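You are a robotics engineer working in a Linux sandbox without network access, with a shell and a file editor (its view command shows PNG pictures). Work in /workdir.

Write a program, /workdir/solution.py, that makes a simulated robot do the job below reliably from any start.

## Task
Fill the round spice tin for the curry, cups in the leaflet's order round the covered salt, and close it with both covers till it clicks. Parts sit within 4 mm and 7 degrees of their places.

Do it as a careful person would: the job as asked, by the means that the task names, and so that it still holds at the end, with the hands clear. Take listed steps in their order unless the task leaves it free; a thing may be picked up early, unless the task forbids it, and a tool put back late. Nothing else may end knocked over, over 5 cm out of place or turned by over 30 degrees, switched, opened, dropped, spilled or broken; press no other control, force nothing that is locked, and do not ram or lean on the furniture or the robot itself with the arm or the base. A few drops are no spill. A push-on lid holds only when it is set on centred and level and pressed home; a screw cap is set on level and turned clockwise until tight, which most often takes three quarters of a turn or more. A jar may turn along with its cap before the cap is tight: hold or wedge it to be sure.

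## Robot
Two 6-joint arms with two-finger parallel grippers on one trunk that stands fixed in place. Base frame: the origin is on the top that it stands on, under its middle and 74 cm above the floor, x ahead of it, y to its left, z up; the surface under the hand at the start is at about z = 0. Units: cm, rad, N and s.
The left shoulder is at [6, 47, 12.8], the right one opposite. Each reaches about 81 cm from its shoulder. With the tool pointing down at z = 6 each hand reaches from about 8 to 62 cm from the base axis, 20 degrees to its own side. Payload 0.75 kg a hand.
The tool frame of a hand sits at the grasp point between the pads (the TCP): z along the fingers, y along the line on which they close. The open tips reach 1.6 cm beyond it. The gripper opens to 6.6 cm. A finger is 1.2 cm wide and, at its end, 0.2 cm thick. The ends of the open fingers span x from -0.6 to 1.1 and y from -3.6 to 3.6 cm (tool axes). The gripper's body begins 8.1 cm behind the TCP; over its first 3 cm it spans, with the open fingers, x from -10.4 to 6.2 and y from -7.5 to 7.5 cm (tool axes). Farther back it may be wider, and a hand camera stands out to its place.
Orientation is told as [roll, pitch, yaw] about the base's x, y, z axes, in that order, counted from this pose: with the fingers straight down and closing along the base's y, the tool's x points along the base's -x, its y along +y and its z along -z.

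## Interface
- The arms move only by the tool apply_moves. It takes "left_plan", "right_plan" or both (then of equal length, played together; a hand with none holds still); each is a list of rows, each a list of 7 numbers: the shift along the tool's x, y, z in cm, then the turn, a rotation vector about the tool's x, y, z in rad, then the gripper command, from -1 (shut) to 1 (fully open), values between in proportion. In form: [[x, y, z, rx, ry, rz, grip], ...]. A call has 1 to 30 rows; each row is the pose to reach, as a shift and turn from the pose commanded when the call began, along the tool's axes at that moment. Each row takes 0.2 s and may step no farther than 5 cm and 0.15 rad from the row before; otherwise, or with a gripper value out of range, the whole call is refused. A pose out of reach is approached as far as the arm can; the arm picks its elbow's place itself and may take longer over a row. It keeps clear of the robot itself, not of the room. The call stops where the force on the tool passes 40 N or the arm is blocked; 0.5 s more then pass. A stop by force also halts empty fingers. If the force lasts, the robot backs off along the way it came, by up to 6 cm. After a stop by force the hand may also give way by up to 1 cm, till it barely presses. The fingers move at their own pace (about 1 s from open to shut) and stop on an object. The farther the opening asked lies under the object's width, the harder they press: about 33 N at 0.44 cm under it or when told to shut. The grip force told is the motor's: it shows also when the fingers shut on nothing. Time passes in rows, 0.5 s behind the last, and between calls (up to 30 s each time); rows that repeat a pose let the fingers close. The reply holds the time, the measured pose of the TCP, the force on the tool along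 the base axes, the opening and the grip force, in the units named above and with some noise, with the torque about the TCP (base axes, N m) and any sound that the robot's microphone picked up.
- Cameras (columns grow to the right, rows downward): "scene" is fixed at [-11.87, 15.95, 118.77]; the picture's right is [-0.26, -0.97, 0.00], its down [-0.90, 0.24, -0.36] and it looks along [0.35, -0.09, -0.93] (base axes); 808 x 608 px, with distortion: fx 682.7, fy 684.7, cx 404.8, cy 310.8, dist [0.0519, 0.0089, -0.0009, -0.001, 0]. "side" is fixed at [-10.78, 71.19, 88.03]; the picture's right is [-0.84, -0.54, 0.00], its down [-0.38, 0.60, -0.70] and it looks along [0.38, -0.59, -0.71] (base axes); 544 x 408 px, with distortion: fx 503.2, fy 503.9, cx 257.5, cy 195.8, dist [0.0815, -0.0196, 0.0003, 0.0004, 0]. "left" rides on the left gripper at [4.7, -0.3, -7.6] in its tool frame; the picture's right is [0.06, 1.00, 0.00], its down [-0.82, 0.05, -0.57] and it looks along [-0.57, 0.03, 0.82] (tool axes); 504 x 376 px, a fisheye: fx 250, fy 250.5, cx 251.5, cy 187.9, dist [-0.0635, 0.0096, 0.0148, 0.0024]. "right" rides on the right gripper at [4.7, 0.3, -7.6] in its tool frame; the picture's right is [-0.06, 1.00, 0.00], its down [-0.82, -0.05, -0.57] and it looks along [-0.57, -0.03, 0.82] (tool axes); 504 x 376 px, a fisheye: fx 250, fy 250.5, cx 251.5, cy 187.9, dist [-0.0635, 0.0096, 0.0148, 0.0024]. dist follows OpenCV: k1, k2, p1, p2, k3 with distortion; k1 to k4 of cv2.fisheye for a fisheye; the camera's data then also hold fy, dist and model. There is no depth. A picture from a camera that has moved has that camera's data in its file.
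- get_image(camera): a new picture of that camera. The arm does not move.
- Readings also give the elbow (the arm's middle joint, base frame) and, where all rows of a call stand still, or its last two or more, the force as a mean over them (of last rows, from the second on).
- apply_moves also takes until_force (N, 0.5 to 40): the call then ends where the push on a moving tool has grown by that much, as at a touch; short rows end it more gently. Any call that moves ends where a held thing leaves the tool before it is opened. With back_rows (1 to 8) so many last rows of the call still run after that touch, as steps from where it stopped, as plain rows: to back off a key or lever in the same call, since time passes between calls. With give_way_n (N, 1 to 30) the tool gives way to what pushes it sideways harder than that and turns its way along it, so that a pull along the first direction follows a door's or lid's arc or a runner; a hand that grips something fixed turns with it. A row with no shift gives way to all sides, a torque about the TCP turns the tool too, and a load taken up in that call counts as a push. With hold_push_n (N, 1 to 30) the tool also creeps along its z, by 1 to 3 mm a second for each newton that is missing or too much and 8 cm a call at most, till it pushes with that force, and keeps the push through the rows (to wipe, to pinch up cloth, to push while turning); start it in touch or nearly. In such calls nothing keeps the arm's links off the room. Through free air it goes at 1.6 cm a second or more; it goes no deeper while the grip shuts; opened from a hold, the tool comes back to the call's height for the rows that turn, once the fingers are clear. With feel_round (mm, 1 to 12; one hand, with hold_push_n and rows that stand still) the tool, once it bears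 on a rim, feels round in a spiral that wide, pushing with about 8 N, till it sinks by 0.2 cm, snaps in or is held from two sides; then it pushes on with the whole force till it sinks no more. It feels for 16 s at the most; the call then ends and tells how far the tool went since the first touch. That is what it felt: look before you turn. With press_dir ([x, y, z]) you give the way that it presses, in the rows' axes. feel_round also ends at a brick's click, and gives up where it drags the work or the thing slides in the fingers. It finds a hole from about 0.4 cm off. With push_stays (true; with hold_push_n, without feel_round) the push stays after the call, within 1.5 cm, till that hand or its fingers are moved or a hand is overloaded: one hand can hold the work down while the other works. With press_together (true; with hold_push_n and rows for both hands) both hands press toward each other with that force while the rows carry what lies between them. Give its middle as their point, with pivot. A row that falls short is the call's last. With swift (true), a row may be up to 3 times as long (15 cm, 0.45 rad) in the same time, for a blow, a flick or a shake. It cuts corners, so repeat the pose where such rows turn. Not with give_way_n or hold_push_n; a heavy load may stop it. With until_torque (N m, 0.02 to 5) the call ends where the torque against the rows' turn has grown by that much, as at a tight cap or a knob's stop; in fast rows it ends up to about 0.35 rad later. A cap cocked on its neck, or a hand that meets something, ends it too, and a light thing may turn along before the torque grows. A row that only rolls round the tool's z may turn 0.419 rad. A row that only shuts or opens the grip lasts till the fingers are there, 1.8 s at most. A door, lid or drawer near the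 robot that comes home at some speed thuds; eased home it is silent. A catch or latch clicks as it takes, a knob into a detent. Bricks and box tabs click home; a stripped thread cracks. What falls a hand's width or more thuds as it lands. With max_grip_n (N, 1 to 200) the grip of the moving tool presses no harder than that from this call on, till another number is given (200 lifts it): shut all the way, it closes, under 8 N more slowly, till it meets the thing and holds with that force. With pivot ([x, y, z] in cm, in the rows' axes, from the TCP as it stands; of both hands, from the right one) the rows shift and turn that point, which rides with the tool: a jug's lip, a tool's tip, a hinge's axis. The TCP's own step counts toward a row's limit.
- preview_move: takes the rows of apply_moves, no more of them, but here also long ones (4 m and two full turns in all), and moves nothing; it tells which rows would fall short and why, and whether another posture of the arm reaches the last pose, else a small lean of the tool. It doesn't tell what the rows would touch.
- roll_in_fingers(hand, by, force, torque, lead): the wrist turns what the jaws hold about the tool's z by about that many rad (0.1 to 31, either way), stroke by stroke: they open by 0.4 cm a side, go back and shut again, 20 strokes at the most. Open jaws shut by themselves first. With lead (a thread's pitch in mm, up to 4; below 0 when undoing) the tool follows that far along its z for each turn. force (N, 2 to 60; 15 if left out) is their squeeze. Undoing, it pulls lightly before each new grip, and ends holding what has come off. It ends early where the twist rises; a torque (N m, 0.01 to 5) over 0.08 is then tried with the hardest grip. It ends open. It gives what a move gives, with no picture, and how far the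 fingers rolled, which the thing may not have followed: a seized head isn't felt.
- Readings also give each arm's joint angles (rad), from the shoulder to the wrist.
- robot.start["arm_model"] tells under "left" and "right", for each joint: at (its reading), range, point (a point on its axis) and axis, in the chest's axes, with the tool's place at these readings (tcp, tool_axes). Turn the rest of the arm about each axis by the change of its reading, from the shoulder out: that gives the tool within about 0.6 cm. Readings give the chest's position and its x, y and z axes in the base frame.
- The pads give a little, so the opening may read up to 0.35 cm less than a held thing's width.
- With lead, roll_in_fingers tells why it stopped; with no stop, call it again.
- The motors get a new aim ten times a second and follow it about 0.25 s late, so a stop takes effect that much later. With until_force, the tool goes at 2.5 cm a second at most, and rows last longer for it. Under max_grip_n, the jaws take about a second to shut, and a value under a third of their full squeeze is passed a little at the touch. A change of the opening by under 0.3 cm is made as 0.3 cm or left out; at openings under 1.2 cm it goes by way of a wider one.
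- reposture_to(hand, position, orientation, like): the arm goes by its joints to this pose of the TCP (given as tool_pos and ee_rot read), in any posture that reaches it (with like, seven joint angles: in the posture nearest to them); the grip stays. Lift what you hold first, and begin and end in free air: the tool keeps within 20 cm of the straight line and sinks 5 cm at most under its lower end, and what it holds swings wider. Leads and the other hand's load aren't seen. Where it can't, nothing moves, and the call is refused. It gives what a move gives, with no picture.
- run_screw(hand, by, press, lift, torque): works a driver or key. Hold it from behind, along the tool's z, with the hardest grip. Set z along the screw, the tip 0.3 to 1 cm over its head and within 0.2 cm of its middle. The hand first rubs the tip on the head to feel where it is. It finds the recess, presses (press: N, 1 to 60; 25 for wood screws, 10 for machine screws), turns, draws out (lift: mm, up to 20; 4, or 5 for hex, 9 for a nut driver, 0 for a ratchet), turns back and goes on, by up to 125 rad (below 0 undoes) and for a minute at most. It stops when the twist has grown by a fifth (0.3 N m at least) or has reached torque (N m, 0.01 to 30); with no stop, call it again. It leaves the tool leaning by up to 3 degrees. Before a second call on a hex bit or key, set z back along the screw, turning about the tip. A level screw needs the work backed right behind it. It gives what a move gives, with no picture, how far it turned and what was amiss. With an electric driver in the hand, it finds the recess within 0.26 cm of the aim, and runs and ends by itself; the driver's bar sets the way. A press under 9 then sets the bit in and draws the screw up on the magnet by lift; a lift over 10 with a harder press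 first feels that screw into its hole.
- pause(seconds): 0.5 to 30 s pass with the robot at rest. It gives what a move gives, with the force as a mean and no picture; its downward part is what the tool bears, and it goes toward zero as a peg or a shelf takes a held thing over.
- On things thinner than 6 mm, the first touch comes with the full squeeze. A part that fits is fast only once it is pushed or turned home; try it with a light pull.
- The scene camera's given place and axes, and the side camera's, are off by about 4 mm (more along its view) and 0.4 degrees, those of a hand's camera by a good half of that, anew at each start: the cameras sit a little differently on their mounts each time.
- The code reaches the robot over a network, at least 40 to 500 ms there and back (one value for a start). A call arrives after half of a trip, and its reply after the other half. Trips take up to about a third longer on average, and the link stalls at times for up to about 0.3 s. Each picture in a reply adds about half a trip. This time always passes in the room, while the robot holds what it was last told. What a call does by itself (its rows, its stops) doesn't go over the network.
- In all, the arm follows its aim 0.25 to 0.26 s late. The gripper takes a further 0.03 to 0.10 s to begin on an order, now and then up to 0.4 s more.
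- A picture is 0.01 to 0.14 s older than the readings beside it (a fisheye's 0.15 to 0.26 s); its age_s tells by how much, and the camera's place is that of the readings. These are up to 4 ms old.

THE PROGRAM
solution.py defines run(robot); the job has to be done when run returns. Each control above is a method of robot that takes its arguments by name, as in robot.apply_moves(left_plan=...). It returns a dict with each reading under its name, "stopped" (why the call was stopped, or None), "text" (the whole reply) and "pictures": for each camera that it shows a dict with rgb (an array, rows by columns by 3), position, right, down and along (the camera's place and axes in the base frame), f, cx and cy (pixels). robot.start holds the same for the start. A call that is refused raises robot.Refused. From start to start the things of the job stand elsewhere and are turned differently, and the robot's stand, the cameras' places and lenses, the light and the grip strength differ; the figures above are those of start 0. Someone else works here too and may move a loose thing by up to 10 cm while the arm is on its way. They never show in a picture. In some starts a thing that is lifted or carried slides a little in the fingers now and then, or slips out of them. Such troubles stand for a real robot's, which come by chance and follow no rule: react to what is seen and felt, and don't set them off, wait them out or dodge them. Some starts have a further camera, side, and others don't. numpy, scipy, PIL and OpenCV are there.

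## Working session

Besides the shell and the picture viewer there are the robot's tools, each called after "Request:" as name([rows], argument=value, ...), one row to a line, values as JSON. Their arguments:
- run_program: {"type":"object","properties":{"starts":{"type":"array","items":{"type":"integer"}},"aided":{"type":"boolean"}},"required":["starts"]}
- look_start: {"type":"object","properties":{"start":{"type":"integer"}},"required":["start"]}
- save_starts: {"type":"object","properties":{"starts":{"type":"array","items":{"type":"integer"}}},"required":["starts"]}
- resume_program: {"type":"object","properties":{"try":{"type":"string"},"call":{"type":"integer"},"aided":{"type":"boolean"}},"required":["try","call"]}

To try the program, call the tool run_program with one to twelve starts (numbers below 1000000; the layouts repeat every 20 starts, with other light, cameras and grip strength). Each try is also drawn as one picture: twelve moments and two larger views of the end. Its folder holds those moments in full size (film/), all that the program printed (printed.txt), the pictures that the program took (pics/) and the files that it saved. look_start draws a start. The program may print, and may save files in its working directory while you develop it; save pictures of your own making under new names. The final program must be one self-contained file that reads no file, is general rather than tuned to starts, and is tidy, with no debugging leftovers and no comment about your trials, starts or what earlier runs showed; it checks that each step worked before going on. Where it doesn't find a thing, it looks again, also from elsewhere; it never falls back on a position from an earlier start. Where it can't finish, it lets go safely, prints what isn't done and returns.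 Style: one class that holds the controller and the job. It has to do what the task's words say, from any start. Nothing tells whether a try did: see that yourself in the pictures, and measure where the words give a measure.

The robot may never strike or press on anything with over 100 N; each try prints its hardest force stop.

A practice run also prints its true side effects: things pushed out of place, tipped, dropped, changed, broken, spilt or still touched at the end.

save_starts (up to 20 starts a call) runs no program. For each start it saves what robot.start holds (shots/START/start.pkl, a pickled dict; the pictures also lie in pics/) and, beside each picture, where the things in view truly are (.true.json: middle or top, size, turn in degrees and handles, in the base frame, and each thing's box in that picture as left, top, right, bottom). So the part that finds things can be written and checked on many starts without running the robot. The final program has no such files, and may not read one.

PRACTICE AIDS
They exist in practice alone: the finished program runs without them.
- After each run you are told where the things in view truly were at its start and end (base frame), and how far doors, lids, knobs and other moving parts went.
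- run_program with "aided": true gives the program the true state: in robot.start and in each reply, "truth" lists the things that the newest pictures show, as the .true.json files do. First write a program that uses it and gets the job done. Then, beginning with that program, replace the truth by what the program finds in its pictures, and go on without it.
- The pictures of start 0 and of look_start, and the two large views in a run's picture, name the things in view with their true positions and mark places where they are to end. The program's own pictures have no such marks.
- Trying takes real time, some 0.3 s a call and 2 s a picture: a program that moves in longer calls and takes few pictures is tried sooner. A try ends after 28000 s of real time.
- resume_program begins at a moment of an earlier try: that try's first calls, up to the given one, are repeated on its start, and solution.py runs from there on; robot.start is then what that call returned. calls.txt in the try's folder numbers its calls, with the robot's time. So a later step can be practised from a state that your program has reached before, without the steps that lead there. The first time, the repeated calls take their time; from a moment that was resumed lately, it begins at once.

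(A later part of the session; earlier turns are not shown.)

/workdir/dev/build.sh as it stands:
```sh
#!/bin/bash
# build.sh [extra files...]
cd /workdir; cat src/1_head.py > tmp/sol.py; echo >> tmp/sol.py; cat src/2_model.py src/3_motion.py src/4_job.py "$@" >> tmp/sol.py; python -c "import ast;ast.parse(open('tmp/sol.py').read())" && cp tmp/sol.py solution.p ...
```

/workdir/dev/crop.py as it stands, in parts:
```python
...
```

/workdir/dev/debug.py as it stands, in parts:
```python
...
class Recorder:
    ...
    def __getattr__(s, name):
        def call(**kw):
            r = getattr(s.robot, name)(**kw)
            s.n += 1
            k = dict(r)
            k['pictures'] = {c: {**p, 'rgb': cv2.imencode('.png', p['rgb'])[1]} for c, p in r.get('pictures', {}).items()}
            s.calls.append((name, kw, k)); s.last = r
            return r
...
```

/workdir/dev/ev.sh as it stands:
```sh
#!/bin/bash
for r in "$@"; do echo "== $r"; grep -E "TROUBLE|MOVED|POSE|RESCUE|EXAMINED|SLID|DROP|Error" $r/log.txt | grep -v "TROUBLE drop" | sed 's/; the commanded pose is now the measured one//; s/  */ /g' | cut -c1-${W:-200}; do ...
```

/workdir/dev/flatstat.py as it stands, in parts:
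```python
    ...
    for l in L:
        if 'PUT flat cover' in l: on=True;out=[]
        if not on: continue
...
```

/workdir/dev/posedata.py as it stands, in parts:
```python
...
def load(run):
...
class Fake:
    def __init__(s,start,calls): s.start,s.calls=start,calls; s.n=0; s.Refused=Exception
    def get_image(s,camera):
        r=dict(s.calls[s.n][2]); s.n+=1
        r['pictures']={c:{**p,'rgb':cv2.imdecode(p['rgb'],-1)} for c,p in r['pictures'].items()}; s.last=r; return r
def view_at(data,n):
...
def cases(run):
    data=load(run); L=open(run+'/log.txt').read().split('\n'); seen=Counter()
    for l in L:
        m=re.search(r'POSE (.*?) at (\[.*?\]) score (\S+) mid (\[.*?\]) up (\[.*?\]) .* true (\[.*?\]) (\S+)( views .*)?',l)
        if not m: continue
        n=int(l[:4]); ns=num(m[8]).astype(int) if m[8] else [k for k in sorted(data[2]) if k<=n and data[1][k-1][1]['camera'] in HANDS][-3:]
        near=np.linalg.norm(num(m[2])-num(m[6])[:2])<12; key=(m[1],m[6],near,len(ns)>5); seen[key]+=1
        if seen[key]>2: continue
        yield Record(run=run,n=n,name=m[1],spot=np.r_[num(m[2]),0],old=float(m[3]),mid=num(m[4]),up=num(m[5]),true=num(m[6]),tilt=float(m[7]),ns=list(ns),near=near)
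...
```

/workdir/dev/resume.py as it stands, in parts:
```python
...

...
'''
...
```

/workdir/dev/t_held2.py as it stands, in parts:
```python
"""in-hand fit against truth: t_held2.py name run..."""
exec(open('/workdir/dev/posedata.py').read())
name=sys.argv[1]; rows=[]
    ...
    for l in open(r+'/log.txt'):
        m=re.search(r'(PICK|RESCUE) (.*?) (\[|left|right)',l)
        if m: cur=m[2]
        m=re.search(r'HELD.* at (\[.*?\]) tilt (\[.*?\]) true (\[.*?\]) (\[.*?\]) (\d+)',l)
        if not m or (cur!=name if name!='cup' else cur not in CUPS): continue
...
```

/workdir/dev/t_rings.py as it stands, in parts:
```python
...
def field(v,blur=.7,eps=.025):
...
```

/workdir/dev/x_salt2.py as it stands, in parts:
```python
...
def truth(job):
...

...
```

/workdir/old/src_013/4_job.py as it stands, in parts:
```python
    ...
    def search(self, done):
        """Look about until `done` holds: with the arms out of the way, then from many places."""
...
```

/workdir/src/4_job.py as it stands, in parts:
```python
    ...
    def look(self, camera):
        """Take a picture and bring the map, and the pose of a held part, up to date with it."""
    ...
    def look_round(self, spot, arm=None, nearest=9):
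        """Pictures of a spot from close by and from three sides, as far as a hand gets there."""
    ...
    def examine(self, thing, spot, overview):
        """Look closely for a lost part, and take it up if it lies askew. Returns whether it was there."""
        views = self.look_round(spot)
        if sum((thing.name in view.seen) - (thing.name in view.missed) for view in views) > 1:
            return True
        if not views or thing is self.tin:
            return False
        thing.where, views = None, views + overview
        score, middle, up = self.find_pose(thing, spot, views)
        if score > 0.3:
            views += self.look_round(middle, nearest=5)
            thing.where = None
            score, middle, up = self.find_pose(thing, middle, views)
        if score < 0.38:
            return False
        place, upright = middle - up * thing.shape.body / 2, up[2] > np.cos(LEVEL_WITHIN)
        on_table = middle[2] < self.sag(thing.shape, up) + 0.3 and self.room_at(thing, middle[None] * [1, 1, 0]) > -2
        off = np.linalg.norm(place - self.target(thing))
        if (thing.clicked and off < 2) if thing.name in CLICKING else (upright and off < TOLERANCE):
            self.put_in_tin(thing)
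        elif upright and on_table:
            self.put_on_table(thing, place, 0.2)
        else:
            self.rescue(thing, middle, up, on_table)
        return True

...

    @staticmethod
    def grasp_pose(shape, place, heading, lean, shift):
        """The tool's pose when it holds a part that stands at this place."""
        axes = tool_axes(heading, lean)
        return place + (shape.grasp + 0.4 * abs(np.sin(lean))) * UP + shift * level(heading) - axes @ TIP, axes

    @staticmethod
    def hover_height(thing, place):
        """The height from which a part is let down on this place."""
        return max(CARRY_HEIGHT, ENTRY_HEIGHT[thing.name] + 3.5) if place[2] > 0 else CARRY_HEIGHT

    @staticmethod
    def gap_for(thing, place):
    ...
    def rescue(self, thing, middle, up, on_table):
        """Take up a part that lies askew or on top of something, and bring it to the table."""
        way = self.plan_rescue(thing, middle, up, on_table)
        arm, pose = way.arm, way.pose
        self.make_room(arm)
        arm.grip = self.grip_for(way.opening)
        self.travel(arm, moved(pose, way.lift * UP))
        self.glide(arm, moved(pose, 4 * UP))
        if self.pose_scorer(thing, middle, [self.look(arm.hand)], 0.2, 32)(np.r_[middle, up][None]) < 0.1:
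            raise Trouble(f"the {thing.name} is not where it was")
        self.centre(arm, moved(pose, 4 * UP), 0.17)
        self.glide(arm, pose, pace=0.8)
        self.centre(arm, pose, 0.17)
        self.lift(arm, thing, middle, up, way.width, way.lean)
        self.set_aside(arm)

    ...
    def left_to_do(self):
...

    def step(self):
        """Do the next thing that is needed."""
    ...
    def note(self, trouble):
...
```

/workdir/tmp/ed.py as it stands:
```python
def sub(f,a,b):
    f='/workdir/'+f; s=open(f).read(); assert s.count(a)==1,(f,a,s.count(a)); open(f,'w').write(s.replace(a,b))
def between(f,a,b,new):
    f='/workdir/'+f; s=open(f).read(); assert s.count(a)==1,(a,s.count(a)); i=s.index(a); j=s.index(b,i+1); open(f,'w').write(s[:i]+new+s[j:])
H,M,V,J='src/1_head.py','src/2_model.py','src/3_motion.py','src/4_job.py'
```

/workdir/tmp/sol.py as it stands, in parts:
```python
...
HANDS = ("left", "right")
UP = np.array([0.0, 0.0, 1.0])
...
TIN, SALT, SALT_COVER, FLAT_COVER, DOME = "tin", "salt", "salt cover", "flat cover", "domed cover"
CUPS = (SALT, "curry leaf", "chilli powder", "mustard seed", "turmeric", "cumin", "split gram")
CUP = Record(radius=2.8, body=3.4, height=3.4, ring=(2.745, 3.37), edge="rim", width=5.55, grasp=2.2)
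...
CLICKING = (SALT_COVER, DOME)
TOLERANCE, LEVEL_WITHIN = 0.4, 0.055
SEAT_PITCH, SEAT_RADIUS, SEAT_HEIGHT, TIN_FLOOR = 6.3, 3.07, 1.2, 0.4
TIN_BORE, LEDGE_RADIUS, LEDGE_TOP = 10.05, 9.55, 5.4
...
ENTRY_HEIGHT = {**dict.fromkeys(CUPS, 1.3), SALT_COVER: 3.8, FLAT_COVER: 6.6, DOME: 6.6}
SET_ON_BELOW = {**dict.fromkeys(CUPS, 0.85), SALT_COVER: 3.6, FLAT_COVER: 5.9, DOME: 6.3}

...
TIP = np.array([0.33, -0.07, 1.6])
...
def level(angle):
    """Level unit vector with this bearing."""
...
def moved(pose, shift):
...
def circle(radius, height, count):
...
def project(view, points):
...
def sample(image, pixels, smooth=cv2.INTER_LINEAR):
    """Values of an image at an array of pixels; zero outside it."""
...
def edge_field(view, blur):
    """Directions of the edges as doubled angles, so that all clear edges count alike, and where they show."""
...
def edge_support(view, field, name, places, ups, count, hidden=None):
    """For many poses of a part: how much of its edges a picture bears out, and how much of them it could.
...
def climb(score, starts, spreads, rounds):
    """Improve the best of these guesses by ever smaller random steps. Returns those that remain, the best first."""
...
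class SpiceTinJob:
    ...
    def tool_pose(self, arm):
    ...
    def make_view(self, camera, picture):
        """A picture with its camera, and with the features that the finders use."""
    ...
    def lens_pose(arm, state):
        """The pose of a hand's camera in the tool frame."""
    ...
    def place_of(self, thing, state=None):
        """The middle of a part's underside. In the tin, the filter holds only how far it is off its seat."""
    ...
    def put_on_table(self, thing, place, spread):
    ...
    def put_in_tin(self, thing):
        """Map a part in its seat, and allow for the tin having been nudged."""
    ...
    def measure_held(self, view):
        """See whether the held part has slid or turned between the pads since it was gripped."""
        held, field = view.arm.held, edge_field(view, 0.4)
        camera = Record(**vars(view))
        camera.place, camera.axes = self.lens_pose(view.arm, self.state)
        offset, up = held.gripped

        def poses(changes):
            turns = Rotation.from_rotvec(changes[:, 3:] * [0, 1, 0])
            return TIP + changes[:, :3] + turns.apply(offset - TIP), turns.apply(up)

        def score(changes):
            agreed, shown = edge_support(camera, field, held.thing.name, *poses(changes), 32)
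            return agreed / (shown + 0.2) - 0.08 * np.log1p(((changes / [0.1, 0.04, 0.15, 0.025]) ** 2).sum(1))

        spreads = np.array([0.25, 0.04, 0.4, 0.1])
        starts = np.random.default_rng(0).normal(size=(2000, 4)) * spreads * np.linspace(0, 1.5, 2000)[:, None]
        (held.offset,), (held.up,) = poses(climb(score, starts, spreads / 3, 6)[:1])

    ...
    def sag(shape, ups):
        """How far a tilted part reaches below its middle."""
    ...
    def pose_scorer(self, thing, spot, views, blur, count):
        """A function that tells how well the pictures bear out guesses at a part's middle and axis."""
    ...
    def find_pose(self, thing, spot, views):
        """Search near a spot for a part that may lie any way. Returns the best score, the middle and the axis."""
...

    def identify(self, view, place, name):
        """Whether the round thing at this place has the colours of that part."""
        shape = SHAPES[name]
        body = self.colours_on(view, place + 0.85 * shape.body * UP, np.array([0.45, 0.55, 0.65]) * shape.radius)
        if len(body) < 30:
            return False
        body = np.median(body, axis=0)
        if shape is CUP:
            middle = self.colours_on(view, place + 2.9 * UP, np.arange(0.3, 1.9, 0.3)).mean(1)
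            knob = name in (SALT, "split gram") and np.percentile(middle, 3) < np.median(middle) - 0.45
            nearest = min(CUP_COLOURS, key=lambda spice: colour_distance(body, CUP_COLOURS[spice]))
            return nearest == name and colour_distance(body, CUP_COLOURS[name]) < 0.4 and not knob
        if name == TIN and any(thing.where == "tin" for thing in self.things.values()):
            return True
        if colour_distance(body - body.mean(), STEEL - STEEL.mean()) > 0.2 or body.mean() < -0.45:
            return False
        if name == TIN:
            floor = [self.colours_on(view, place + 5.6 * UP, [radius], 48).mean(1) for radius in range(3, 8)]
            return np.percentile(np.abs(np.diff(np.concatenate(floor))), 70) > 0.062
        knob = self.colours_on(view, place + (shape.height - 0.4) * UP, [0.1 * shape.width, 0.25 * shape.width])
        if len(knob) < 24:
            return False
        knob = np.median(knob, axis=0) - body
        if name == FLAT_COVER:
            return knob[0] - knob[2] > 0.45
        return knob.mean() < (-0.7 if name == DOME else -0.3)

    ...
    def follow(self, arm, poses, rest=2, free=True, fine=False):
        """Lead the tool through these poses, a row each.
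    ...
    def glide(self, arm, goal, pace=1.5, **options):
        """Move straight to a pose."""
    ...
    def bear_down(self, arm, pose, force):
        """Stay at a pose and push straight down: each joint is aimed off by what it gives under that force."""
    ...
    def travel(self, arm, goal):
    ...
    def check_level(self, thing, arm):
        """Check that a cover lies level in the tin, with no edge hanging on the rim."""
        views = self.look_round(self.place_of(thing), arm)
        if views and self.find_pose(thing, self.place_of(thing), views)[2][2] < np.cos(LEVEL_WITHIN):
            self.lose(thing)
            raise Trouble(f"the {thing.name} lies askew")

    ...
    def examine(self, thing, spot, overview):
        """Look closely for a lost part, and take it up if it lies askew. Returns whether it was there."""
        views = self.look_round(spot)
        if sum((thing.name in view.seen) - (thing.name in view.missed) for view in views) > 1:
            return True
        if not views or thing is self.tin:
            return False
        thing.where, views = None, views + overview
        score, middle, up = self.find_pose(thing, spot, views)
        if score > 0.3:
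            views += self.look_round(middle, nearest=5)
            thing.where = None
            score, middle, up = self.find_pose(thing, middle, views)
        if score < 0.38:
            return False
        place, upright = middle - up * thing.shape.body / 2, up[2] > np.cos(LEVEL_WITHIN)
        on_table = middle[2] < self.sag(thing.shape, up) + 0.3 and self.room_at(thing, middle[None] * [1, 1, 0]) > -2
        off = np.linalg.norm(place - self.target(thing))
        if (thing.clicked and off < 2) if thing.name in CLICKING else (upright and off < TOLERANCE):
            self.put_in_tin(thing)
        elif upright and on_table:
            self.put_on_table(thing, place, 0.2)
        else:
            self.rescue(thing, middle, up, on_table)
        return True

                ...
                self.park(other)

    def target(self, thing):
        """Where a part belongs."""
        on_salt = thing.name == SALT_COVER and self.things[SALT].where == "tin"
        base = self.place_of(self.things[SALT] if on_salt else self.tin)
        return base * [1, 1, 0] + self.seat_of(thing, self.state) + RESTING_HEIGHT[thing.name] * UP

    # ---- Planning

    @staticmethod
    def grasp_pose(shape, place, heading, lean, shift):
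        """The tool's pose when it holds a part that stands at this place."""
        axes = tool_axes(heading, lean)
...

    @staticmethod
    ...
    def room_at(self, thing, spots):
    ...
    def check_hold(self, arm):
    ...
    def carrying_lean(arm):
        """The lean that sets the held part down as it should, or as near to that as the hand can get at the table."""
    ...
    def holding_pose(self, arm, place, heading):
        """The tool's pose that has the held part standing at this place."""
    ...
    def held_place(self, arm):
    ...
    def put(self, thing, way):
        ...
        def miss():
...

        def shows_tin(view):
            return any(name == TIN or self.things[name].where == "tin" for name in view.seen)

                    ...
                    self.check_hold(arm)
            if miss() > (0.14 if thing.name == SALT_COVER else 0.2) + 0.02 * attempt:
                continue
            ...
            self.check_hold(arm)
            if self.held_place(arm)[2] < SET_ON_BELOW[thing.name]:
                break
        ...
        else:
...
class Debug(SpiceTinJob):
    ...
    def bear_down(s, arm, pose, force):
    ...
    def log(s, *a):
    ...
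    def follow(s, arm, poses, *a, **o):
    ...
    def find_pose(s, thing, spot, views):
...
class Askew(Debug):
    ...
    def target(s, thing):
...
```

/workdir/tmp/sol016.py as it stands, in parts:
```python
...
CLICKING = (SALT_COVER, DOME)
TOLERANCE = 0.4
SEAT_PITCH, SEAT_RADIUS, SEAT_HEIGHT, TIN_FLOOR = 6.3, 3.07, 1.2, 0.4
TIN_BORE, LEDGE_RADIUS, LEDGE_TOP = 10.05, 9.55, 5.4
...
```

```bash
cd /workdir && cat > dev/x_flat.py <<'EOF'


def experiment(job):
    rng = np.random.default_rng(); thing = job.things[FLAT_COVER]; arm = next(a for a in job.arms.values() if a.held)
    job.check_hold(arm); way = thing.failed[-1]; entry, rest = 6.6, 5.4; res = []
    def pose(h, aside=0): return job.holding_pose(arm, job.target(thing) * [1, 1, 0] + h * UP + aside, way.last)
    def settle():
        job.bear_down(arm, pose(min(job.held_place(arm)[2], rest + 0.3) - 0.15), 2); job.check_hold(arm)
        x, t = job.truth[FLAT_COVER], job.truth[TIN]
        return job.held_place(arm)[2], '%.2f t%d z%.1f' % (job.held_place(arm)[2], x['tilt'], x['centre'][2])
    job.travel(arm, pose(10.1))
    for k, size in enumerate([0, 0.3, 0, 0.4, 0, 0.2, 0.3, 0, 0.5, 0, 0.3, 0.4, 0, 0.3]):
        a = size * level(rng.uniform(0, 7))
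        for above in (3.5, 2.1, 0.7):
            job.glide(arm, pose(entry + above, a)); job.check_hold(arm)
        pre = job.truth[FLAT_COVER]['tilt']
        job.glide(arm, pose(rest + 0.05, a), pace=0.5, free=False)
        z, s = settle(); line = '%.1f pre t%d: %s' % (size, pre, s)
        if z > 5.68 and k != 6:
            job.follow(arm, [moved(pose(rest), 0.25 * level(angle)) for angle in range(13)] + [pose(rest)], free=False)
            z, s = settle(); line += ' stir ' + s
        print(line, job.truth[TIN]['centre'][:2]); job.log('RESULT', line)
EOF
python dev/resume.py runs/019_start20 290 dev/x_flat.py
```

```text
resume at call 289
```

Request:
resume_program(try="019_start20", call=289, aided=true)

```text
start 20: the program ran to its end; ended at 678 s after 143 calls; force stops 0; side effects: sp inner is still touched; picture: runs/020_start20/film.png
truly, at the start (base frame, cm): round spice tin middle [42.2, -5.5, 3.3], turned -98.0 degrees; salt cup middle [29.4, -45.0, 1.7], turned -91.0 degrees; turmeric cup middle [43.7, 16.4, 1.7], turned 50.0 degrees; mustard seed cup middle [44.1, -24.8, 1.7], turned 138.0 degrees; chilli powder cup middle [53.6, 11.6, 1.7], turned -23.0 degrees; curry leaf cup middle [22.9, 4.4, 1.7], turned 158.0 degrees; split gram cup middle [13.7, 4.6, 1.7], turned -75.0 degrees; cumin cup middle [26.9, 35.9, 1.7], turned 81.0 degrees; flat inner cover middle [54.1, 37.2, 0.9], turned 85.0 degrees; salt cover middle [20.5, -25.7, 1.0], turned 158.0 degrees; domed cover middle [48.0, -43.3, 2.1], turned -165.0 degrees
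truly, at the end (base frame, cm): round spice tin middle [41.9, -4.8, 3.3], turned -95.0 degrees; salt cup middle [41.8, -4.9, 2.1], turned -45.0 degrees; turmeric cup middle [35.6, -4.3, 2.1], turned -64.0 degrees; mustard seed cup middle [38.3, -10.0, 2.1], turned 153.0 degrees; chilli powder cup middle [44.6, -10.6, 2.1], turned -20.0 degrees; curry leaf cup middle [48.3, -5.5, 2.1], turned 93.0 degrees; split gram cup middle [45.5, 0.4, 2.1], turned -107.0 degrees; cumin cup middle [39.3, 0.9, 2.1], turned 41.0 degrees; flat inner cover middle [42.1, -5.1, 6.7], turned 50.0 degrees; salt cover middle [41.8, -4.9, 4.3], turned 155.0 degrees; domed cover middle [48.0, -43.3, 2.1], turned -165.0 degrees; leaflet middle [73.7, 2.5, 13.3], turned -91.0 degrees
0.0 pre t1: 5.44 t0 z6.3 [42.1, -5.6]
0.3 pre t0: 5.70 t10 z6.5 stir 5.66 t9 z6.5 [42.0, -5.3]
0.0 pre t10: 5.70 t12 z6.6 stir 5.76 t12 z6.6 [41.8, -5.0]
0.4 pre t12: 5.81 t13 z6.8 stir 5.65 t12 z6.6 [41.9, -5.2]
0.0 pre t13: 5.64 t12 z6.6 [41.8, -5.1]
0.2 pre t11: 5.63 t12 z6.6 [41.9, -5.2]
0.3 pre t13: 5.91 t13 z6.8 [41.8, -5.1]
0.0 pre t13: 5.81 t13 z6.7 stir 5.65 t12 z6.6 [41.8, -5.2]
0.5 pre t12: 5.64 t10 z6.6 [41.7, -4.9]
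0.0 pre t10: 5.61 t12 z6.6 [41.7, -5.0]
0.3 pre t13: 5.89 t13 z6.8 stir 5.60 t12 z6.6 [41.9, -4.8]
0.4 pre t11: 5.59 t11 z6.6 [41.8, -4.8]
0.0 pre t10: 5.65 t12 z6.6 [41.9, -4.9]
0.3 pre t11: 5.67 t11 z6.7 [41.9, -4.8]
```

```bash
cd /workdir && dev/build.sh dev/debug.py && cat > tmp/q.py <<'EOF'
exec(open('/workdir/dev/posedata.py').read())
import glob
C=[]
for r in ['runs/020_start20','runs/018_start9']+sorted(glob.glob('runs/019_start*'))+sorted(glob.glob('runs/015_start*')):
    d=load(r); cur='flat cover' if '020' in r else None
    if '020' in r: d=(d[0],[('get_image',{},{})]*288+[('x',{},d[0])]+d[1],d[2])
    for l in open(r+'/log.txt'):
        m=re.search(r'(PICK|RESCUE) (.*?) (\[|left|right)',l)
        if m: cur=m[2]
        m=re.search(r'HELD.* at (\[.*?\]) tilt (\[.*?\]) true (\[.*?\]) (\[.*?\]) (\d+)',l)
        if not m or cur not in (FLAT_COVER,DOME): continue
        job,v=view_at(d,int(l[:4])); a=v.arm; p,R=job.tool_pose(a); h=a.held
        v2=job.make_view(v.camera,job.robot.last['pictures'][v.camera]); v2.place,v2.axes=job.lens_pose(a,job.state)
        cam=Record(**{k:getattr(v2,k) for k in ('place','axes','dist','fisheye','focal','centre')})
        C.append((r[5:],int(l[:4]),cur,cam,edge_field(v2,.4).astype(np.float16),h.gripped,R,float(m[5])))
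pickle.dump(C,open('tmp/held_big.pkl','wb')); print(len(C))
EOF
python tmp/q.py; cat > tmp/q2.py <<'EOF'
exec(open('/workdir/dev/posedata.py').read())
C=pickle.load(open('tmp/held_big.pkl','rb'))
def fit(c,pen,unit_t,sp):
    r,n,name,cam,field,(offset,up),R,T=c; field=field.astype(np.float32)
    def poses(ch):
        t=Rotation.from_rotvec(ch[:,3:]*[0,1,0]); return TIP+ch[:,:3]+t.apply(offset-TIP),t.apply(up)
    def score(ch):
        a,s=edge_support(cam,field,name,*poses(ch),32)
        return a/(s+.2)-pen*np.log1p(((ch/[.1,.04,.15,unit_t])**2).sum(1))
    spreads=np.array([.25,.04,.4,sp]); st=np.random.default_rng(0).normal(size=(2000,4))*spreads*np.linspace(0,1.5,2000)[:,None]
    b=climb(score,st,spreads/3,6)[:1]; o,u=poses(b); return np.degrees(np.arccos((R@u[0])[2])),b[0]
for pen,ut,sp in eval(sys.argv[1]):
    A=np.array([(lambda x:(x[0],c[-1],c[2]==DOME,np.linalg.norm(x[1][:3])))(fit(c,pen,ut,sp)) for c in C[::2]])
    for nm,k in (('flat level',(A[:,1]<3)&(A[:,2]==0)),('flat tilted',(A[:,1]>=3)&(A[:,2]==0)),('dome',A[:,2]==1)):
        e=np.abs(A[k,0]-A[k,1]); print(pen,ut,sp,nm,k.sum(),'mean %.2f  >2: %d max %.1f shift %.2f max %.2f'%(e.mean(),(e>2).sum(),e.max(),A[k,3].mean(),A[k,3].max()))
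EOF
export OMP_NUM_THREADS=1; (python tmp/q2.py "[(.08,.025,.1),(.04,.025,.1)]" > tmp/o1.txt & python tmp/q2.py "[(.08,.08,.1),(.04,.08,.1)]" > tmp/o2.txt; wait); cat tmp/o1.txt tmp/o2.txt
```

```text
246
0.08 0.025 0.1 flat level 55 mean 0.42  >2: 0 max 1.4 shift 0.06 max 0.26
0.08 0.025 0.1 flat tilted 36 mean 9.09  >2: 32 max 12.9 shift 0.08 max 0.26
0.08 0.025 0.1 dome 32 mean 0.44  >2: 0 max 0.8 shift 0.04 max 0.11
0.04 0.025 0.1 flat level 55 mean 0.45  >2: 0 max 1.2 shift 0.08 max 0.28
0.04 0.025 0.1 flat tilted 36 mean 3.34  >2: 15 max 12.9 shift 0.17 max 0.28
0.04 0.025 0.1 dome 32 mean 0.48  >2: 0 max 0.9 shift 0.05 max 0.11
0.08 0.08 0.1 flat level 55 mean 0.49  >2: 0 max 1.1 shift 0.06 max 0.26
0.08 0.08 0.1 flat tilted 36 mean 3.59  >2: 14 max 12.5 shift 0.13 max 0.26
0.08 0.08 0.1 dome 32 mean 0.49  >2: 0 max 0.9 shift 0.04 max 0.11
0.04 0.08 0.1 flat level 55 mean 0.48  >2: 1 max 2.0 shift 0.08 max 0.27
0.04 0.08 0.1 flat tilted 36 mean 0.79  >2: 1 max 9.7 shift 0.20 max 0.65
0.04 0.08 0.1 dome 32 mean 0.49  >2: 0 max 0.9 shift 0.05 max 0.11
```

```bash
cd /workdir && python - <<'EOF'
exec(open('tmp/ed.py').read())
sub(M,'''        offset, up = held.gripped

''','''        offset, up = held.gripped
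        weight, usual_turn = (0.04, 0.08) if held.thing.shape.radius > 5 else (0.08, 0.025)

''')
sub(M,"0.08 * np.log1p(((changes / [0.1, 0.04, 0.15, 0.025]) ** 2).sum(1))","weight * np.log1p(((changes / [0.1, 0.04, 0.15, usual_turn]) ** 2).sum(1))")
sub(H,"SET_ON_BELOW = {**dict.fromkeys(CUPS, 0.85), SALT_COVER: 3.6, FLAT_COVER: 5.9, DOME: 6.3}",
"SET_ON_BELOW = {**dict.fromkeys(CUPS, 0.9), SALT_COVER: 3.65, FLAT_COVER: 6.1, DOME: 6.6}\nAIM_WITHIN = {**dict.fromkeys(CUPS, 0.2), SALT_COVER: 0.14, FLAT_COVER: 0.14, DOME: 0.2}")
sub(H,"TOLERANCE, LEVEL_WITHIN = 0.4, 0.055\n","TOLERANCE = 0.4\n")
sub(J,"miss() > (0.14 if thing.name == SALT_COVER else 0.2) + 0.02 * attempt","miss() > AIM_WITHIN[thing.name] + 0.02 * attempt")
sub(J,'''        def shows_tin(view):''','''        def highest_edge():
            return self.held_place(arm)[2] + thing.shape.radius * np.hypot(*self.tool_pose(arm)[1][:2] @ arm.held.up)

        def shows_tin(view):''')
sub(J,"            if self.held_place(arm)[2] < SET_ON_BELOW[thing.name]:","            if highest_edge() < SET_ON_BELOW[thing.name]:")
between(J,"        place, upright = middle - up * thing.shape.body / 2","        else:\n            self.rescue",'''        on_table = middle[2] < self.sag(thing.shape, up) + 0.3 and self.room_at(thing, middle[None] * [1, 1, 0]) > -2
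        if self.misfit(thing, middle, up) < (2 * thing.clicked if thing.name in CLICKING else 0.65):
            self.put_in_tin(thing)
        elif on_table and up[2] > np.cos(0.08):
            self.put_on_table(thing, middle, 0.2)
''')
sub(J,"if views and self.find_pose(thing, self.place_of(thing), views)[2][2] < np.cos(LEVEL_WITHIN):","if views and self.misfit(thing, *self.find_pose(thing, self.place_of(thing), views)[1:]) > 0.65:")
sub(J,'''    # ---- Planning
''','''    def misfit(self, thing, middle, up):
        """How far at most the rim of a part with this middle and axis is from where it belongs."""
        off = middle - thing.shape.body / 2 * UP - self.target(thing)
        return np.linalg.norm(off) + thing.shape.radius * np.linalg.norm(up - UP)

    # ---- Planning
''')
EOF
cat > dev/x_flat.py <<'EOF'


def experiment(job):
    rng = np.random.default_rng(); thing = job.things[FLAT_COVER]; arm = next(a for a in job.arms.values() if a.held)
    job.check_hold(arm); way = thing.failed[-1]; entry, rest = 6.6, 5.4; res = []
    def pose(h, aside=0): return job.holding_pose(arm, job.target(thing) * [1, 1, 0] + h * UP + aside, way.last)
    def settle():
        job.bear_down(arm, pose(min(job.held_place(arm)[2], rest + 0.3) - 0.15), 2); job.check_hold(arm)
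        x, t = job.truth[FLAT_COVER], job.truth[TIN]
        e = job.held_place(arm)[2] + 9.8 * np.hypot(*job.tool_pose(arm)[1][:2] @ arm.held.up)
        return e, '%.2f edge %.2f t%d z%.1f' % (job.held_place(arm)[2], e, x['tilt'], x['centre'][2])
    job.travel(arm, pose(10.1))
    for k, size in enumerate([0.3, 0, 0, 0.4, 0, 0, 0.3, 0, 0.5, 0, 0.3, 0, 0.4, 0, 0.3, 0]):
        a = size * level(rng.uniform(0, 7))
        for above in (3.5, 2.1, 0.7):
            job.glide(arm, pose(entry + above, a)); job.check_hold(arm)
        pre = job.truth[FLAT_COVER]['tilt']; d = np.subtract(job.truth[FLAT_COVER]['centre'], job.truth[TIN]['centre'])[:2]
        job.glide(arm, pose(rest + 0.05, a), pace=0.5, free=False)
        z, s = settle(); line = '%.1f lean %.0f pre t%d %s: %s' % (size, np.degrees(job.carrying_lean(arm)), pre, d, s)
        print(line, job.truth[TIN]['centre'][:2]); job.log('RESULT', line)
EOF
python dev/resume.py runs/019_start20 290 dev/x_flat.py
```

```text
resume at call 289
```

Request:
resume_program(try="019_start20", call=289, aided=true)

```text
start 20: the program ran to its end; ended at 567 s after 65 calls; force stops 0; side effects: sp inner is still touched; picture: runs/021_start20/film.png
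truly, at the start (base frame, cm): round spice tin middle [42.2, -5.5, 3.3], turned -98.0 degrees; salt cup middle [29.4, -45.0, 1.7], turned -91.0 degrees; turmeric cup middle [43.7, 16.4, 1.7], turned 50.0 degrees; mustard seed cup middle [44.1, -24.8, 1.7], turned 138.0 degrees; chilli powder cup middle [53.6, 11.6, 1.7], turned -23.0 degrees; curry leaf cup middle [22.9, 4.4, 1.7], turned 158.0 degrees; split gram cup middle [13.7, 4.6, 1.7], turned -75.0 degrees; cumin cup middle [26.9, 35.9, 1.7], turned 81.0 degrees; flat inner cover middle [54.1, 37.2, 0.9], turned 85.0 degrees; salt cover middle [20.5, -25.7, 1.0], turned 158.0 degrees; domed cover middle [48.0, -43.3, 2.1], turned -165.0 degrees
truly, at the end (base frame, cm): round spice tin middle [42.2, -5.6, 3.3], turned -97.0 degrees; salt cup middle [42.1, -5.6, 2.1], turned -47.0 degrees; turmeric cup middle [35.9, -4.8, 2.1], turned -66.0 degrees; mustard seed cup middle [38.4, -10.6, 2.1], turned 151.0 degrees; chilli powder cup middle [44.6, -11.4, 2.1], turned -22.0 degrees; curry leaf cup middle [48.5, -6.4, 2.1], turned 91.0 degrees; split gram cup middle [46.0, -0.5, 2.1], turned -109.0 degrees; cumin cup middle [39.8, 0.3, 2.1], turned 39.0 degrees; flat inner cover middle [42.4, -5.7, 6.6], turned 48.0 degrees; salt cover middle [42.1, -5.6, 4.3], turned 153.0 degrees; domed cover middle [48.0, -43.3, 2.1], turned -165.0 degrees; leaflet middle [73.7, 2.5, 13.3], turned -91.0 degrees
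0.3 lean 30 pre t1 [0.3 0. ]: 5.42 edge 5.62 t1 z6.2 [42.1, -5.6]
0.0 lean 28 pre t1 [ 0.  -0.1]: 5.36 edge 5.42 t1 z6.2 [42.1, -5.6]
0.0 lean 29 pre t1 [0.1 0. ]: 5.44 edge 5.60 t1 z6.2 [42.1, -5.6]
0.4 lean 24 pre t1 [0.4 0.3]: 5.68 edge 6.45 t4 z6.6 [42.1, -5.5]
0.0 lean 25 pre t2 [0.1 0.1]: 5.49 edge 5.61 t0 z6.3 [42.1, -5.5]
0.0 lean 22 pre t0 [0.  0.1]: 5.54 edge 5.70 t1 z6.4 [42.2, -5.5]
0.3 lean 14 pre t1 [ 0.3 -0.1]: 5.80 edge 7.34 t9 z6.6 [42.2, -5.6]
solution.py", line 1038, in glide
    self.follow(arm, [blend(start, goal, share) for share in eased(distance(start, goal), pace)], **options)
    ~~~~~~~~~~~^^^^^^^^^^^^^^^^^^^^^^^^^^^^^^^^^^^^^^^^^^^^^^^^^^^^^^^^^^^^^^^^^^^^^^^^^^^^^^^^^^^^^^^^^^^^^
  File "solution.py", line 1735, in follow
    r = super().follow(arm, poses, *a, **o)
  File "solution.py", line 1009, in follow
    raise Trouble(f"the {arm.hand} hand can't reach that far")
<run_path>.Trouble: the left hand can't reach that far
```

```bash
cd /workdir && dev/build.sh dev/debug.py; grep -E " look |PICK" runs/018_start6/log.txt | awk '$1>=10 && $1<=20 {printf "%s:%s ", $1,$4}'; echo; python dev/crop.py 018_start6:14:16.8,-9.2,3 018_start6:16:16.8,-9.2,3 018_start6:36:16.3,-7.3,3 018_start6:38:16.3,-7.3,3 018_start4:30:42.1,-2.1,4 018_start4:34:42.1,-2.1,4 018_start4:39:42.1,-2.1,4  018_start4:41:42.1,-2.1,4 2>&1 | tail -3
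```

```text
10:right 11:scene 11:salt 13:right 15:right 17:right 20:right 
          ~~~~~~~^^^^^^^^^^
  File "<string>", line 14, in view_at
KeyError: 14
```

View /workdir/tmp/a.png

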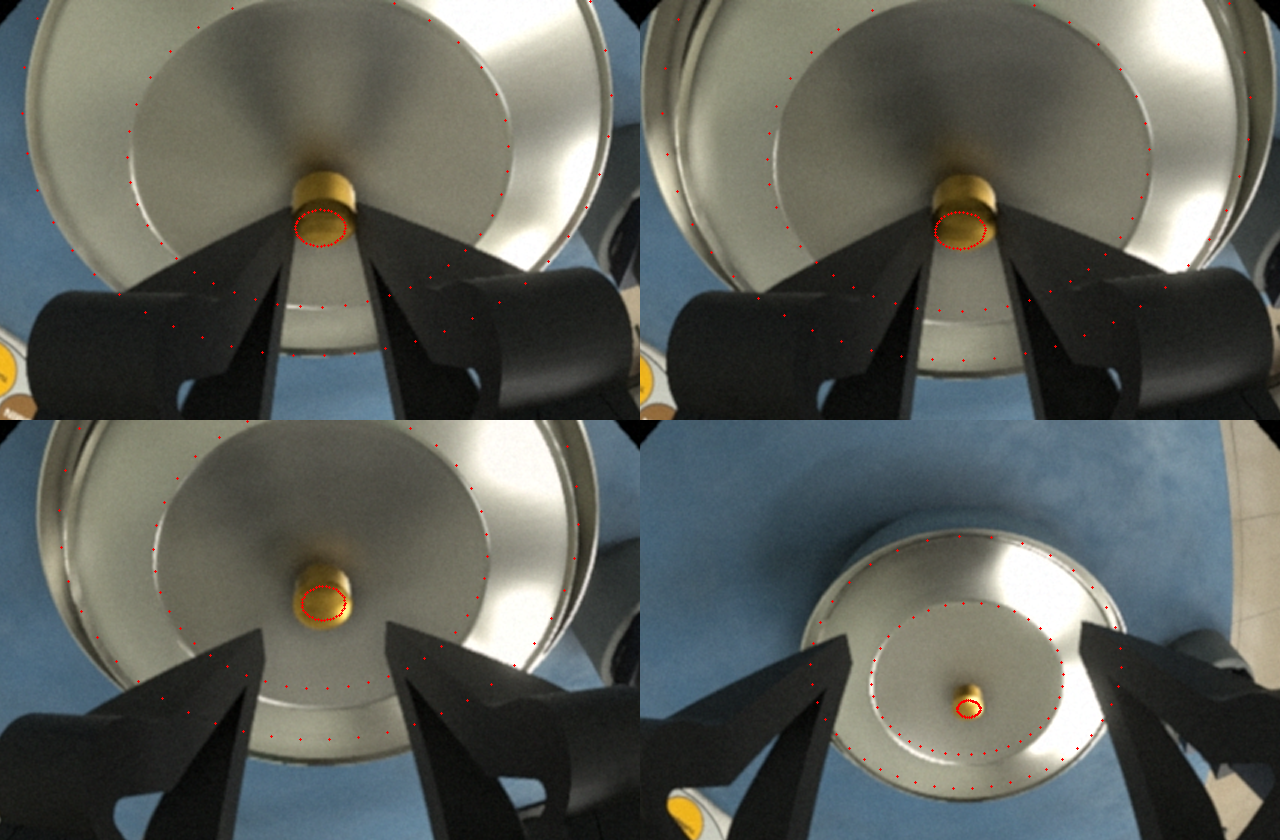

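```bash
cd /workdir && grep -E " look " runs/018_start4/log.txt | awk '$1>=10 && $1<=42 {printf "%s:%s ", $1,$4}'; echo; python dev/crop.py 018_start6:13:16.8,-9.2,3 018_start6:15:16.8,-9.2,3 018_start6:36:16.3,-7.3,3 018_start6:38:16.3,-7.3,3 018_start4:30:42.1,-2.1,4 018_start4:34:42.1,-2.1,4 018_start4:41:42.1,-2.1,4  018_start4:16:44.9,-17.2,3 2>&1 | tail -3
```

```text
10:left 11:scene 14:right 16:right 18:right 21:right 26:scene 27:scene 28:side 30:left 32:left 34:left 37:right 39:right 41:right 
```

View /workdir/tmp/a.png

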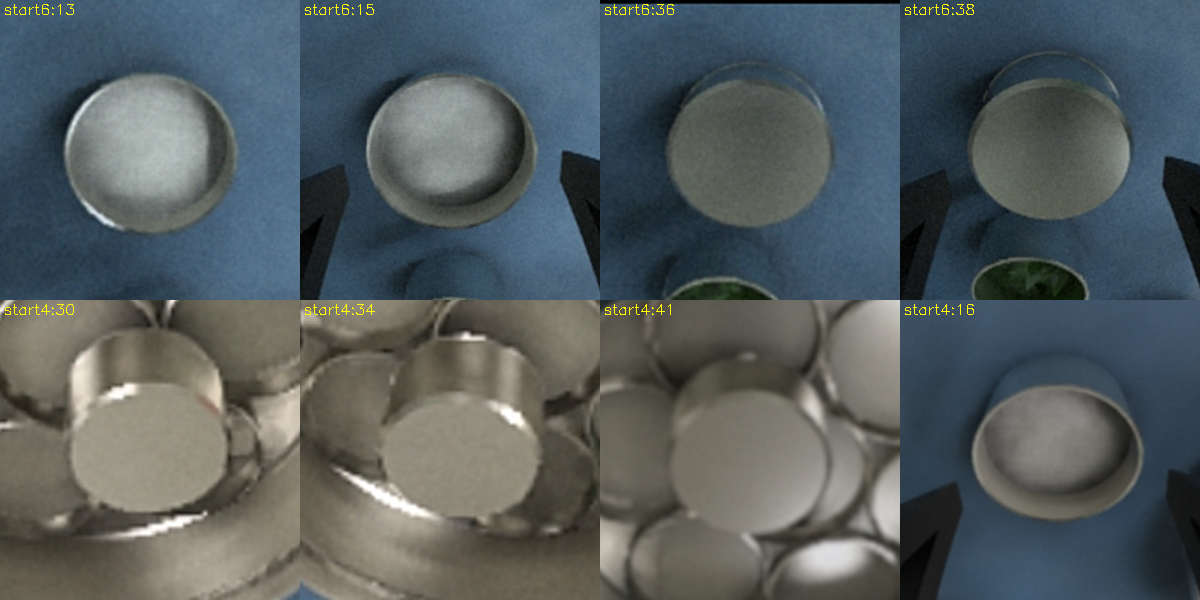

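```bash
cd /workdir && cat > tmp/q.py <<'EOF'
exec(open('/workdir/dev/posedata.py').read())
import glob
def rough(job,v,place):
    pts=place+np.vstack([circle(r,CUP.height,24) for r in (0.7,1.4,1.9,2.3)])
    px=project(v,pts); ok=sample(v.clear,px,cv2.INTER_NEAREST)>0
    if ok.mean()<.9: return None
    sh=sample(v.colour,px).mean(1)[ok]; A=np.c_[pts[ok,:2]-place[:2],np.ones(ok.sum())]
    return np.percentile(np.abs(sh-A@np.linalg.lstsq(A,sh,rcond=None)[0]),85)
R={}
for r in sorted(glob.glob('runs/018_start*')+glob.glob('runs/019_start*')+glob.glob('runs/015_start*')):
    d=load(r); ns=[n for n in sorted(d[2]) if n<70 and d[1][n-1][1]['camera'] in HANDS]
    for n in ns:
        job,v=view_at(d,n); T=job.robot.last['truth']; T={x['name'].replace(' cup',''):x for x in (T['things'] if isinstance(T,dict) else T)}
        for k in CUPS:
            t=job.things[k]
            if t.where!='table' or k not in v.seen or k not in T or np.linalg.norm(v.place-job.place_of(t))>32: continue
            x=rough(job,v,job.place_of(t))
            if x is not None: R.setdefault((k,T[k]['tilt']>170),[]).append(x)
for k,x in R.items(): print(k,len(x),np.percentile(x,[0,2,10,50,100]).round(3))
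d=load('runs/018_start4')
for n in (30,32,34,37,39,41):
    job,v=view_at(d,n); print(rough(job,v,np.array([42.04,-1.75,1.01])),end=' ')
EOF
python tmp/q.py | sed 's/np.False_/F/'
```

```text
('turmeric', False) 40 [0.06 0.1  0.12 0.19 0.3 ]
('salt', False) 68 [0.17 0.17 0.22 0.28 0.55]
('curry leaf', False) 79 [0.13 0.15 0.23 0.35 0.56]
('chilli powder', False) 40 [0.16 0.17 0.19 0.21 0.29]
('mustard seed', False) 23 [0.15 0.15 0.16 0.24 0.52]
('split gram', False) 20 [0.06 0.07 0.19 0.28 0.35]
('cumin', False) 13 [0.06 0.07 0.1  0.2  0.3 ]
('salt', True) 6 [0.02 0.02 0.02 0.07 0.2 ]
0.017257518153332305 0.021393916829665266 0.03084814659255175 0.01570666827196064 0.015487110624109415 0.03636712350987348 
```

```bash
cd /workdir && python - <<'EOF'
exec(open('tmp/ed.py').read())
sub(M,'''    def identify(self, view, place, name):''','''    @staticmethod
    def upside_down(middle, views):
        """Whether the cup that stands here shows an even base on top, in place of its heap and inner wall."""
        points, even = np.vstack([circle(radius, CUP.body / 2, 24) for radius in (0.7, 1.4, 1.9, 2.3)]), 0
        for view in views:
            pixels = project(view, middle + points)
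            shade = sample(view.colour, pixels).mean(1)
            shade = shade - points @ np.linalg.lstsq(points, shade, rcond=None)[0]
            even += sample(view.clear, pixels).all() and np.percentile(np.abs(shade), 85) < 0.05
        return even > 1

    def identify(self, view, place, name):''')
between(J,"        views = self.look_round(spot)\n        if sum((thing.name in view.seen)","        on_table = middle[2]",'''        views, is_cup = self.look_round(spot), thing.shape is CUP
        seen = sum((thing.name in view.seen) - (thing.name in view.missed) for view in views) > 1
        if seen and not (is_cup and self.upside_down(self.place_of(thing) + CUP.body / 2 * UP, views)):
            return True
        if not views or thing is self.tin:
            return False
        score, middle, up = self.find_pose(thing, spot, views + overview)
        if score > 0.3:
            views += self.look_round(middle, nearest=5)
            score, middle, up = self.find_pose(thing, middle, views + overview)
        thing.where = None
        if score < 0.38:
            return False
        if is_cup and up[2] > 0.9 and self.upside_down(middle, views):
            up = -up
''')
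sub(J,'''        if self.pose_scorer(thing, middle, [self.look(arm.hand)], 0.2, 32)(np.r_[middle, up][None]) < 0.1:''',
'''        score = self.pose_scorer(thing, middle, [self.look(arm.hand)], 0.2, 32)
        if score(np.array([[*middle, *up], [*middle, *-up]])).max() < 0.1:''')
EOF
cat > dev/x_steps.py <<'EOF'


def experiment(job):
    job.upset = True; first = job.left_to_do()[0]
    for k in range(14):
        if first not in job.left_to_do(): break
        try: job.step()
        except Trouble as t: job.note(t); job.upset = True
EOF
sed -n '/def examine/,/def make_room/p' src/4_job.py; python dev/resume.py runs/018_start6 25 dev/x_steps.py
```

```text
    def examine(self, thing, spot, overview):
        """Look closely for a lost part, and take it up if it lies askew. Returns whether it was there."""
        views, is_cup = self.look_round(spot), thing.shape is CUP
        seen = sum((thing.name in view.seen) - (thing.name in view.missed) for view in views) > 1
        if seen and not (is_cup and self.upside_down(self.place_of(thing) + CUP.body / 2 * UP, views)):
            return True
        if not views or thing is self.tin:
            return False
        score, middle, up = self.find_pose(thing, spot, views + overview)
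        if score > 0.3:
            views += self.look_round(middle, nearest=5)
            score, middle, up = self.find_pose(thing, middle, views + overview)
        thing.where = None
        if score < 0.38:
            return False
        if is_cup and up[2] > 0.9 and self.upside_down(middle, views):
            up = -up
        on_table = middle[2] < self.sag(thing.shape, up) + 0.3 and self.room_at(thing, middle[None] * [1, 1, 0]) > -2
        if self.misfit(thing, middle, up) < (2 * thing.clicked if thing.name in CLICKING else 0.65):
            self.put_in_tin(thing)
        elif on_table and up[2] > np.cos(0.08):
            self.put_on_table(thing, middle, 0.2)
        else:
            self.rescue(thing, middle, up, on_table)
        return True

    def make_room(self, arm=None):
resume at call 24
```

Request:
resume_program(try="018_start6", call=24, aided=true)

```text
start 6: the program ran to its end; ended at 229 s after 92 calls; force stops 0; side effects: none; picture: runs/022_start6/film.png
truly, at the start (base frame, cm): round spice tin middle [35.0, -10.0, 3.3], turned -90.0 degrees; salt cup middle [16.8, -9.2, 1.7], turned 113.0 degrees; turmeric cup middle [30.4, 6.5, 1.7], turned -135.0 degrees; mustard seed cup middle [17.3, -20.9, 1.7], turned 106.0 degrees; chilli powder cup middle [13.3, 10.7, 1.7], turned -9.0 degrees; curry leaf cup middle [19.7, -0.4, 1.7], turned -166.0 degrees; split gram cup middle [39.6, -29.0, 1.7], turned 133.0 degrees; cumin cup middle [13.1, 21.4, 1.7], turned 26.0 degrees; flat inner cover middle [37.6, 32.3, 0.9], turned -41.0 degrees; salt cover middle [25.0, -42.0, 1.0], turned 105.0 degrees; domed cover middle [55.7, -51.3, 2.1], turned 118.0 degrees; leaflet middle [65.6, -11.2, 13.3], turned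 -90.0 degrees
truly, at the end (base frame, cm): round spice tin middle [35.0, -10.0, 3.3], turned -90.0 degrees; salt cup middle [34.9, -10.0, 2.1], turned -79.0 degrees; turmeric cup middle [30.4, 6.5, 1.7], turned -135.0 degrees; mustard seed cup middle [17.3, -20.9, 1.7], turned 106.0 degrees; chilli powder cup middle [13.3, 10.7, 1.7], turned -9.0 degrees; curry leaf cup middle [19.7, -0.4, 1.7], turned -166.0 degrees; split gram cup middle [39.6, -29.0, 1.7], turned 133.0 degrees; cumin cup middle [13.1, 21.4, 1.7], turned 26.0 degrees; flat inner cover middle [37.6, 32.3, 0.9], turned -41.0 degrees; salt cover middle [25.0, -42.0, 1.0], turned 105.0 degrees; domed cover middle [55.7, -51.3, 2.1], turned 118.0 degrees; leaflet middle [65.6, -11.2, 13.3], turned -90.0 degrees
T 59 the salt is not where it should be
```

```bash
cd /workdir && W=150 dev/ev.sh runs/022_start* | sed 's/views.*//'; grep RELEASED runs/022_start6/log.txt | cut -c1-120; python dev/resume.py runs/018_start4 26 dev/x_steps.py
```

```text
== runs/022_start6
 33 60.0 POSE salt at [16.17 -6.81] score 0.79 mid [16.41 -7.12 1.55] up [-0.06 -0. 1. ] tilt 3 true [16.3, -7.3, 1.7] 180 
 39 76.1 POSE salt at [16.41 -7.12] score 0.81 mid [16.41 -7.17 1.56] up [-0.09 0.02 1. ] tilt 5 true [16.3, -7.3, 1.7] 180 
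 39 76.1 RESCUE salt right cost 3.4 slant 139 open 6.55 lean None
 59 123.2 TROUBLE the salt is not where it should be
 69 140.7 POSE salt at [14.8 -9. ] score 0.57 mid [14.89 -8.78 2.8 ] up [0.37 0.93 0.03] tilt 88 true [14.9, -8.9, 2.8] 90 
 75 157.2 POSE salt at [14.89 -8.78] score 0.56 mid [14.86 -8.8 2.84] up [0.36 0.93 0.02] tilt 89 true [14.9, -8.9, 2.8] 90 
 75 157.2 RESCUE salt right cost -0.5 slant 49 open 6.55 lean None
 90 194.4 EXAMINED salt [14.8 -9. ] True table
  25   47.2    RELEASED salt [16.3, -7.3, 1.7] [0.0, 3.4] tilt 180 tin [35.0, -10.0, 3.3]
  53  113.3    RELEASED salt [14.9, -8.9, 2.8] [-0.9, 6.5] tilt 90 tin [35.0, -10.0, 3.3]
  90  194.4    RELEASED salt [14.0, -10.0, 1.7] [0.0, 3.4] tilt 0 tin [35.0, -10.0, 3.3]
 116  228.7    RELEASED salt [34.9, -10.0, 2.1] [0.4, 3.8] tilt 0 tin [35.0, -10.0, 3.3]
resume at call 25
```

Request:
resume_program(try="018_start4", call=25, aided=true)

```text
start 4: the program ran to its end; ended at 316 s after 130 calls; force stops 0; side effects: none; picture: runs/023_start4/film.png
truly, at the start (base frame, cm): round spice tin middle [40.0, 0.0, 3.3], turned -90.0 degrees; salt cup middle [44.9, -17.2, 1.7], turned 98.0 degrees; turmeric cup middle [52.0, 16.2, 1.7], turned -92.0 degrees; mustard seed cup middle [56.2, 4.8, 1.7], turned -96.0 degrees; chilli powder cup middle [16.8, 2.4, 1.7], turned -171.0 degrees; curry leaf cup middle [28.1, 18.7, 1.7], turned 104.0 degrees; split gram cup middle [17.0, -7.3, 1.7], turned -36.0 degrees; cumin cup middle [24.7, 39.6, 1.7], turned 145.0 degrees; flat inner cover middle [60.2, 36.2, 0.9], turned 122.0 degrees; salt cover middle [32.3, -27.7, 1.0], turned 72.0 degrees; domed cover middle [55.0, -38.4, 2.1], turned -26.0 degrees; leaflet middle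 [72.4, 0.0, 13.3], turned -90.0 degrees
truly, at the end (base frame, cm): round spice tin middle [40.0, 0.1, 3.3], turned -90.0 degrees; salt cup middle [39.9, 0.1, 2.1], turned 35.0 degrees; turmeric cup middle [52.0, 16.2, 1.7], turned -92.0 degrees; mustard seed cup middle [56.2, 4.8, 1.7], turned -96.0 degrees; chilli powder cup middle [16.8, 2.4, 1.7], turned -171.0 degrees; curry leaf cup middle [28.1, 18.7, 1.7], turned 104.0 degrees; split gram cup middle [17.0, -7.3, 1.7], turned -36.0 degrees; cumin cup middle [24.7, 39.6, 1.7], turned 145.0 degrees; flat inner cover middle [60.2, 36.2, 0.9], turned 122.0 degrees; salt cover middle [32.3, -27.7, 1.0], turned 72.0 degrees; domed cover middle [55.0, -38.4, 2.1], turned -26.0 degrees; leaflet middle [72.4, 0.0, 13.3], turned -90.0 degrees
T 90 the salt is not where it should be
T 116 w 7 (right hand): the held thing left the tool
```

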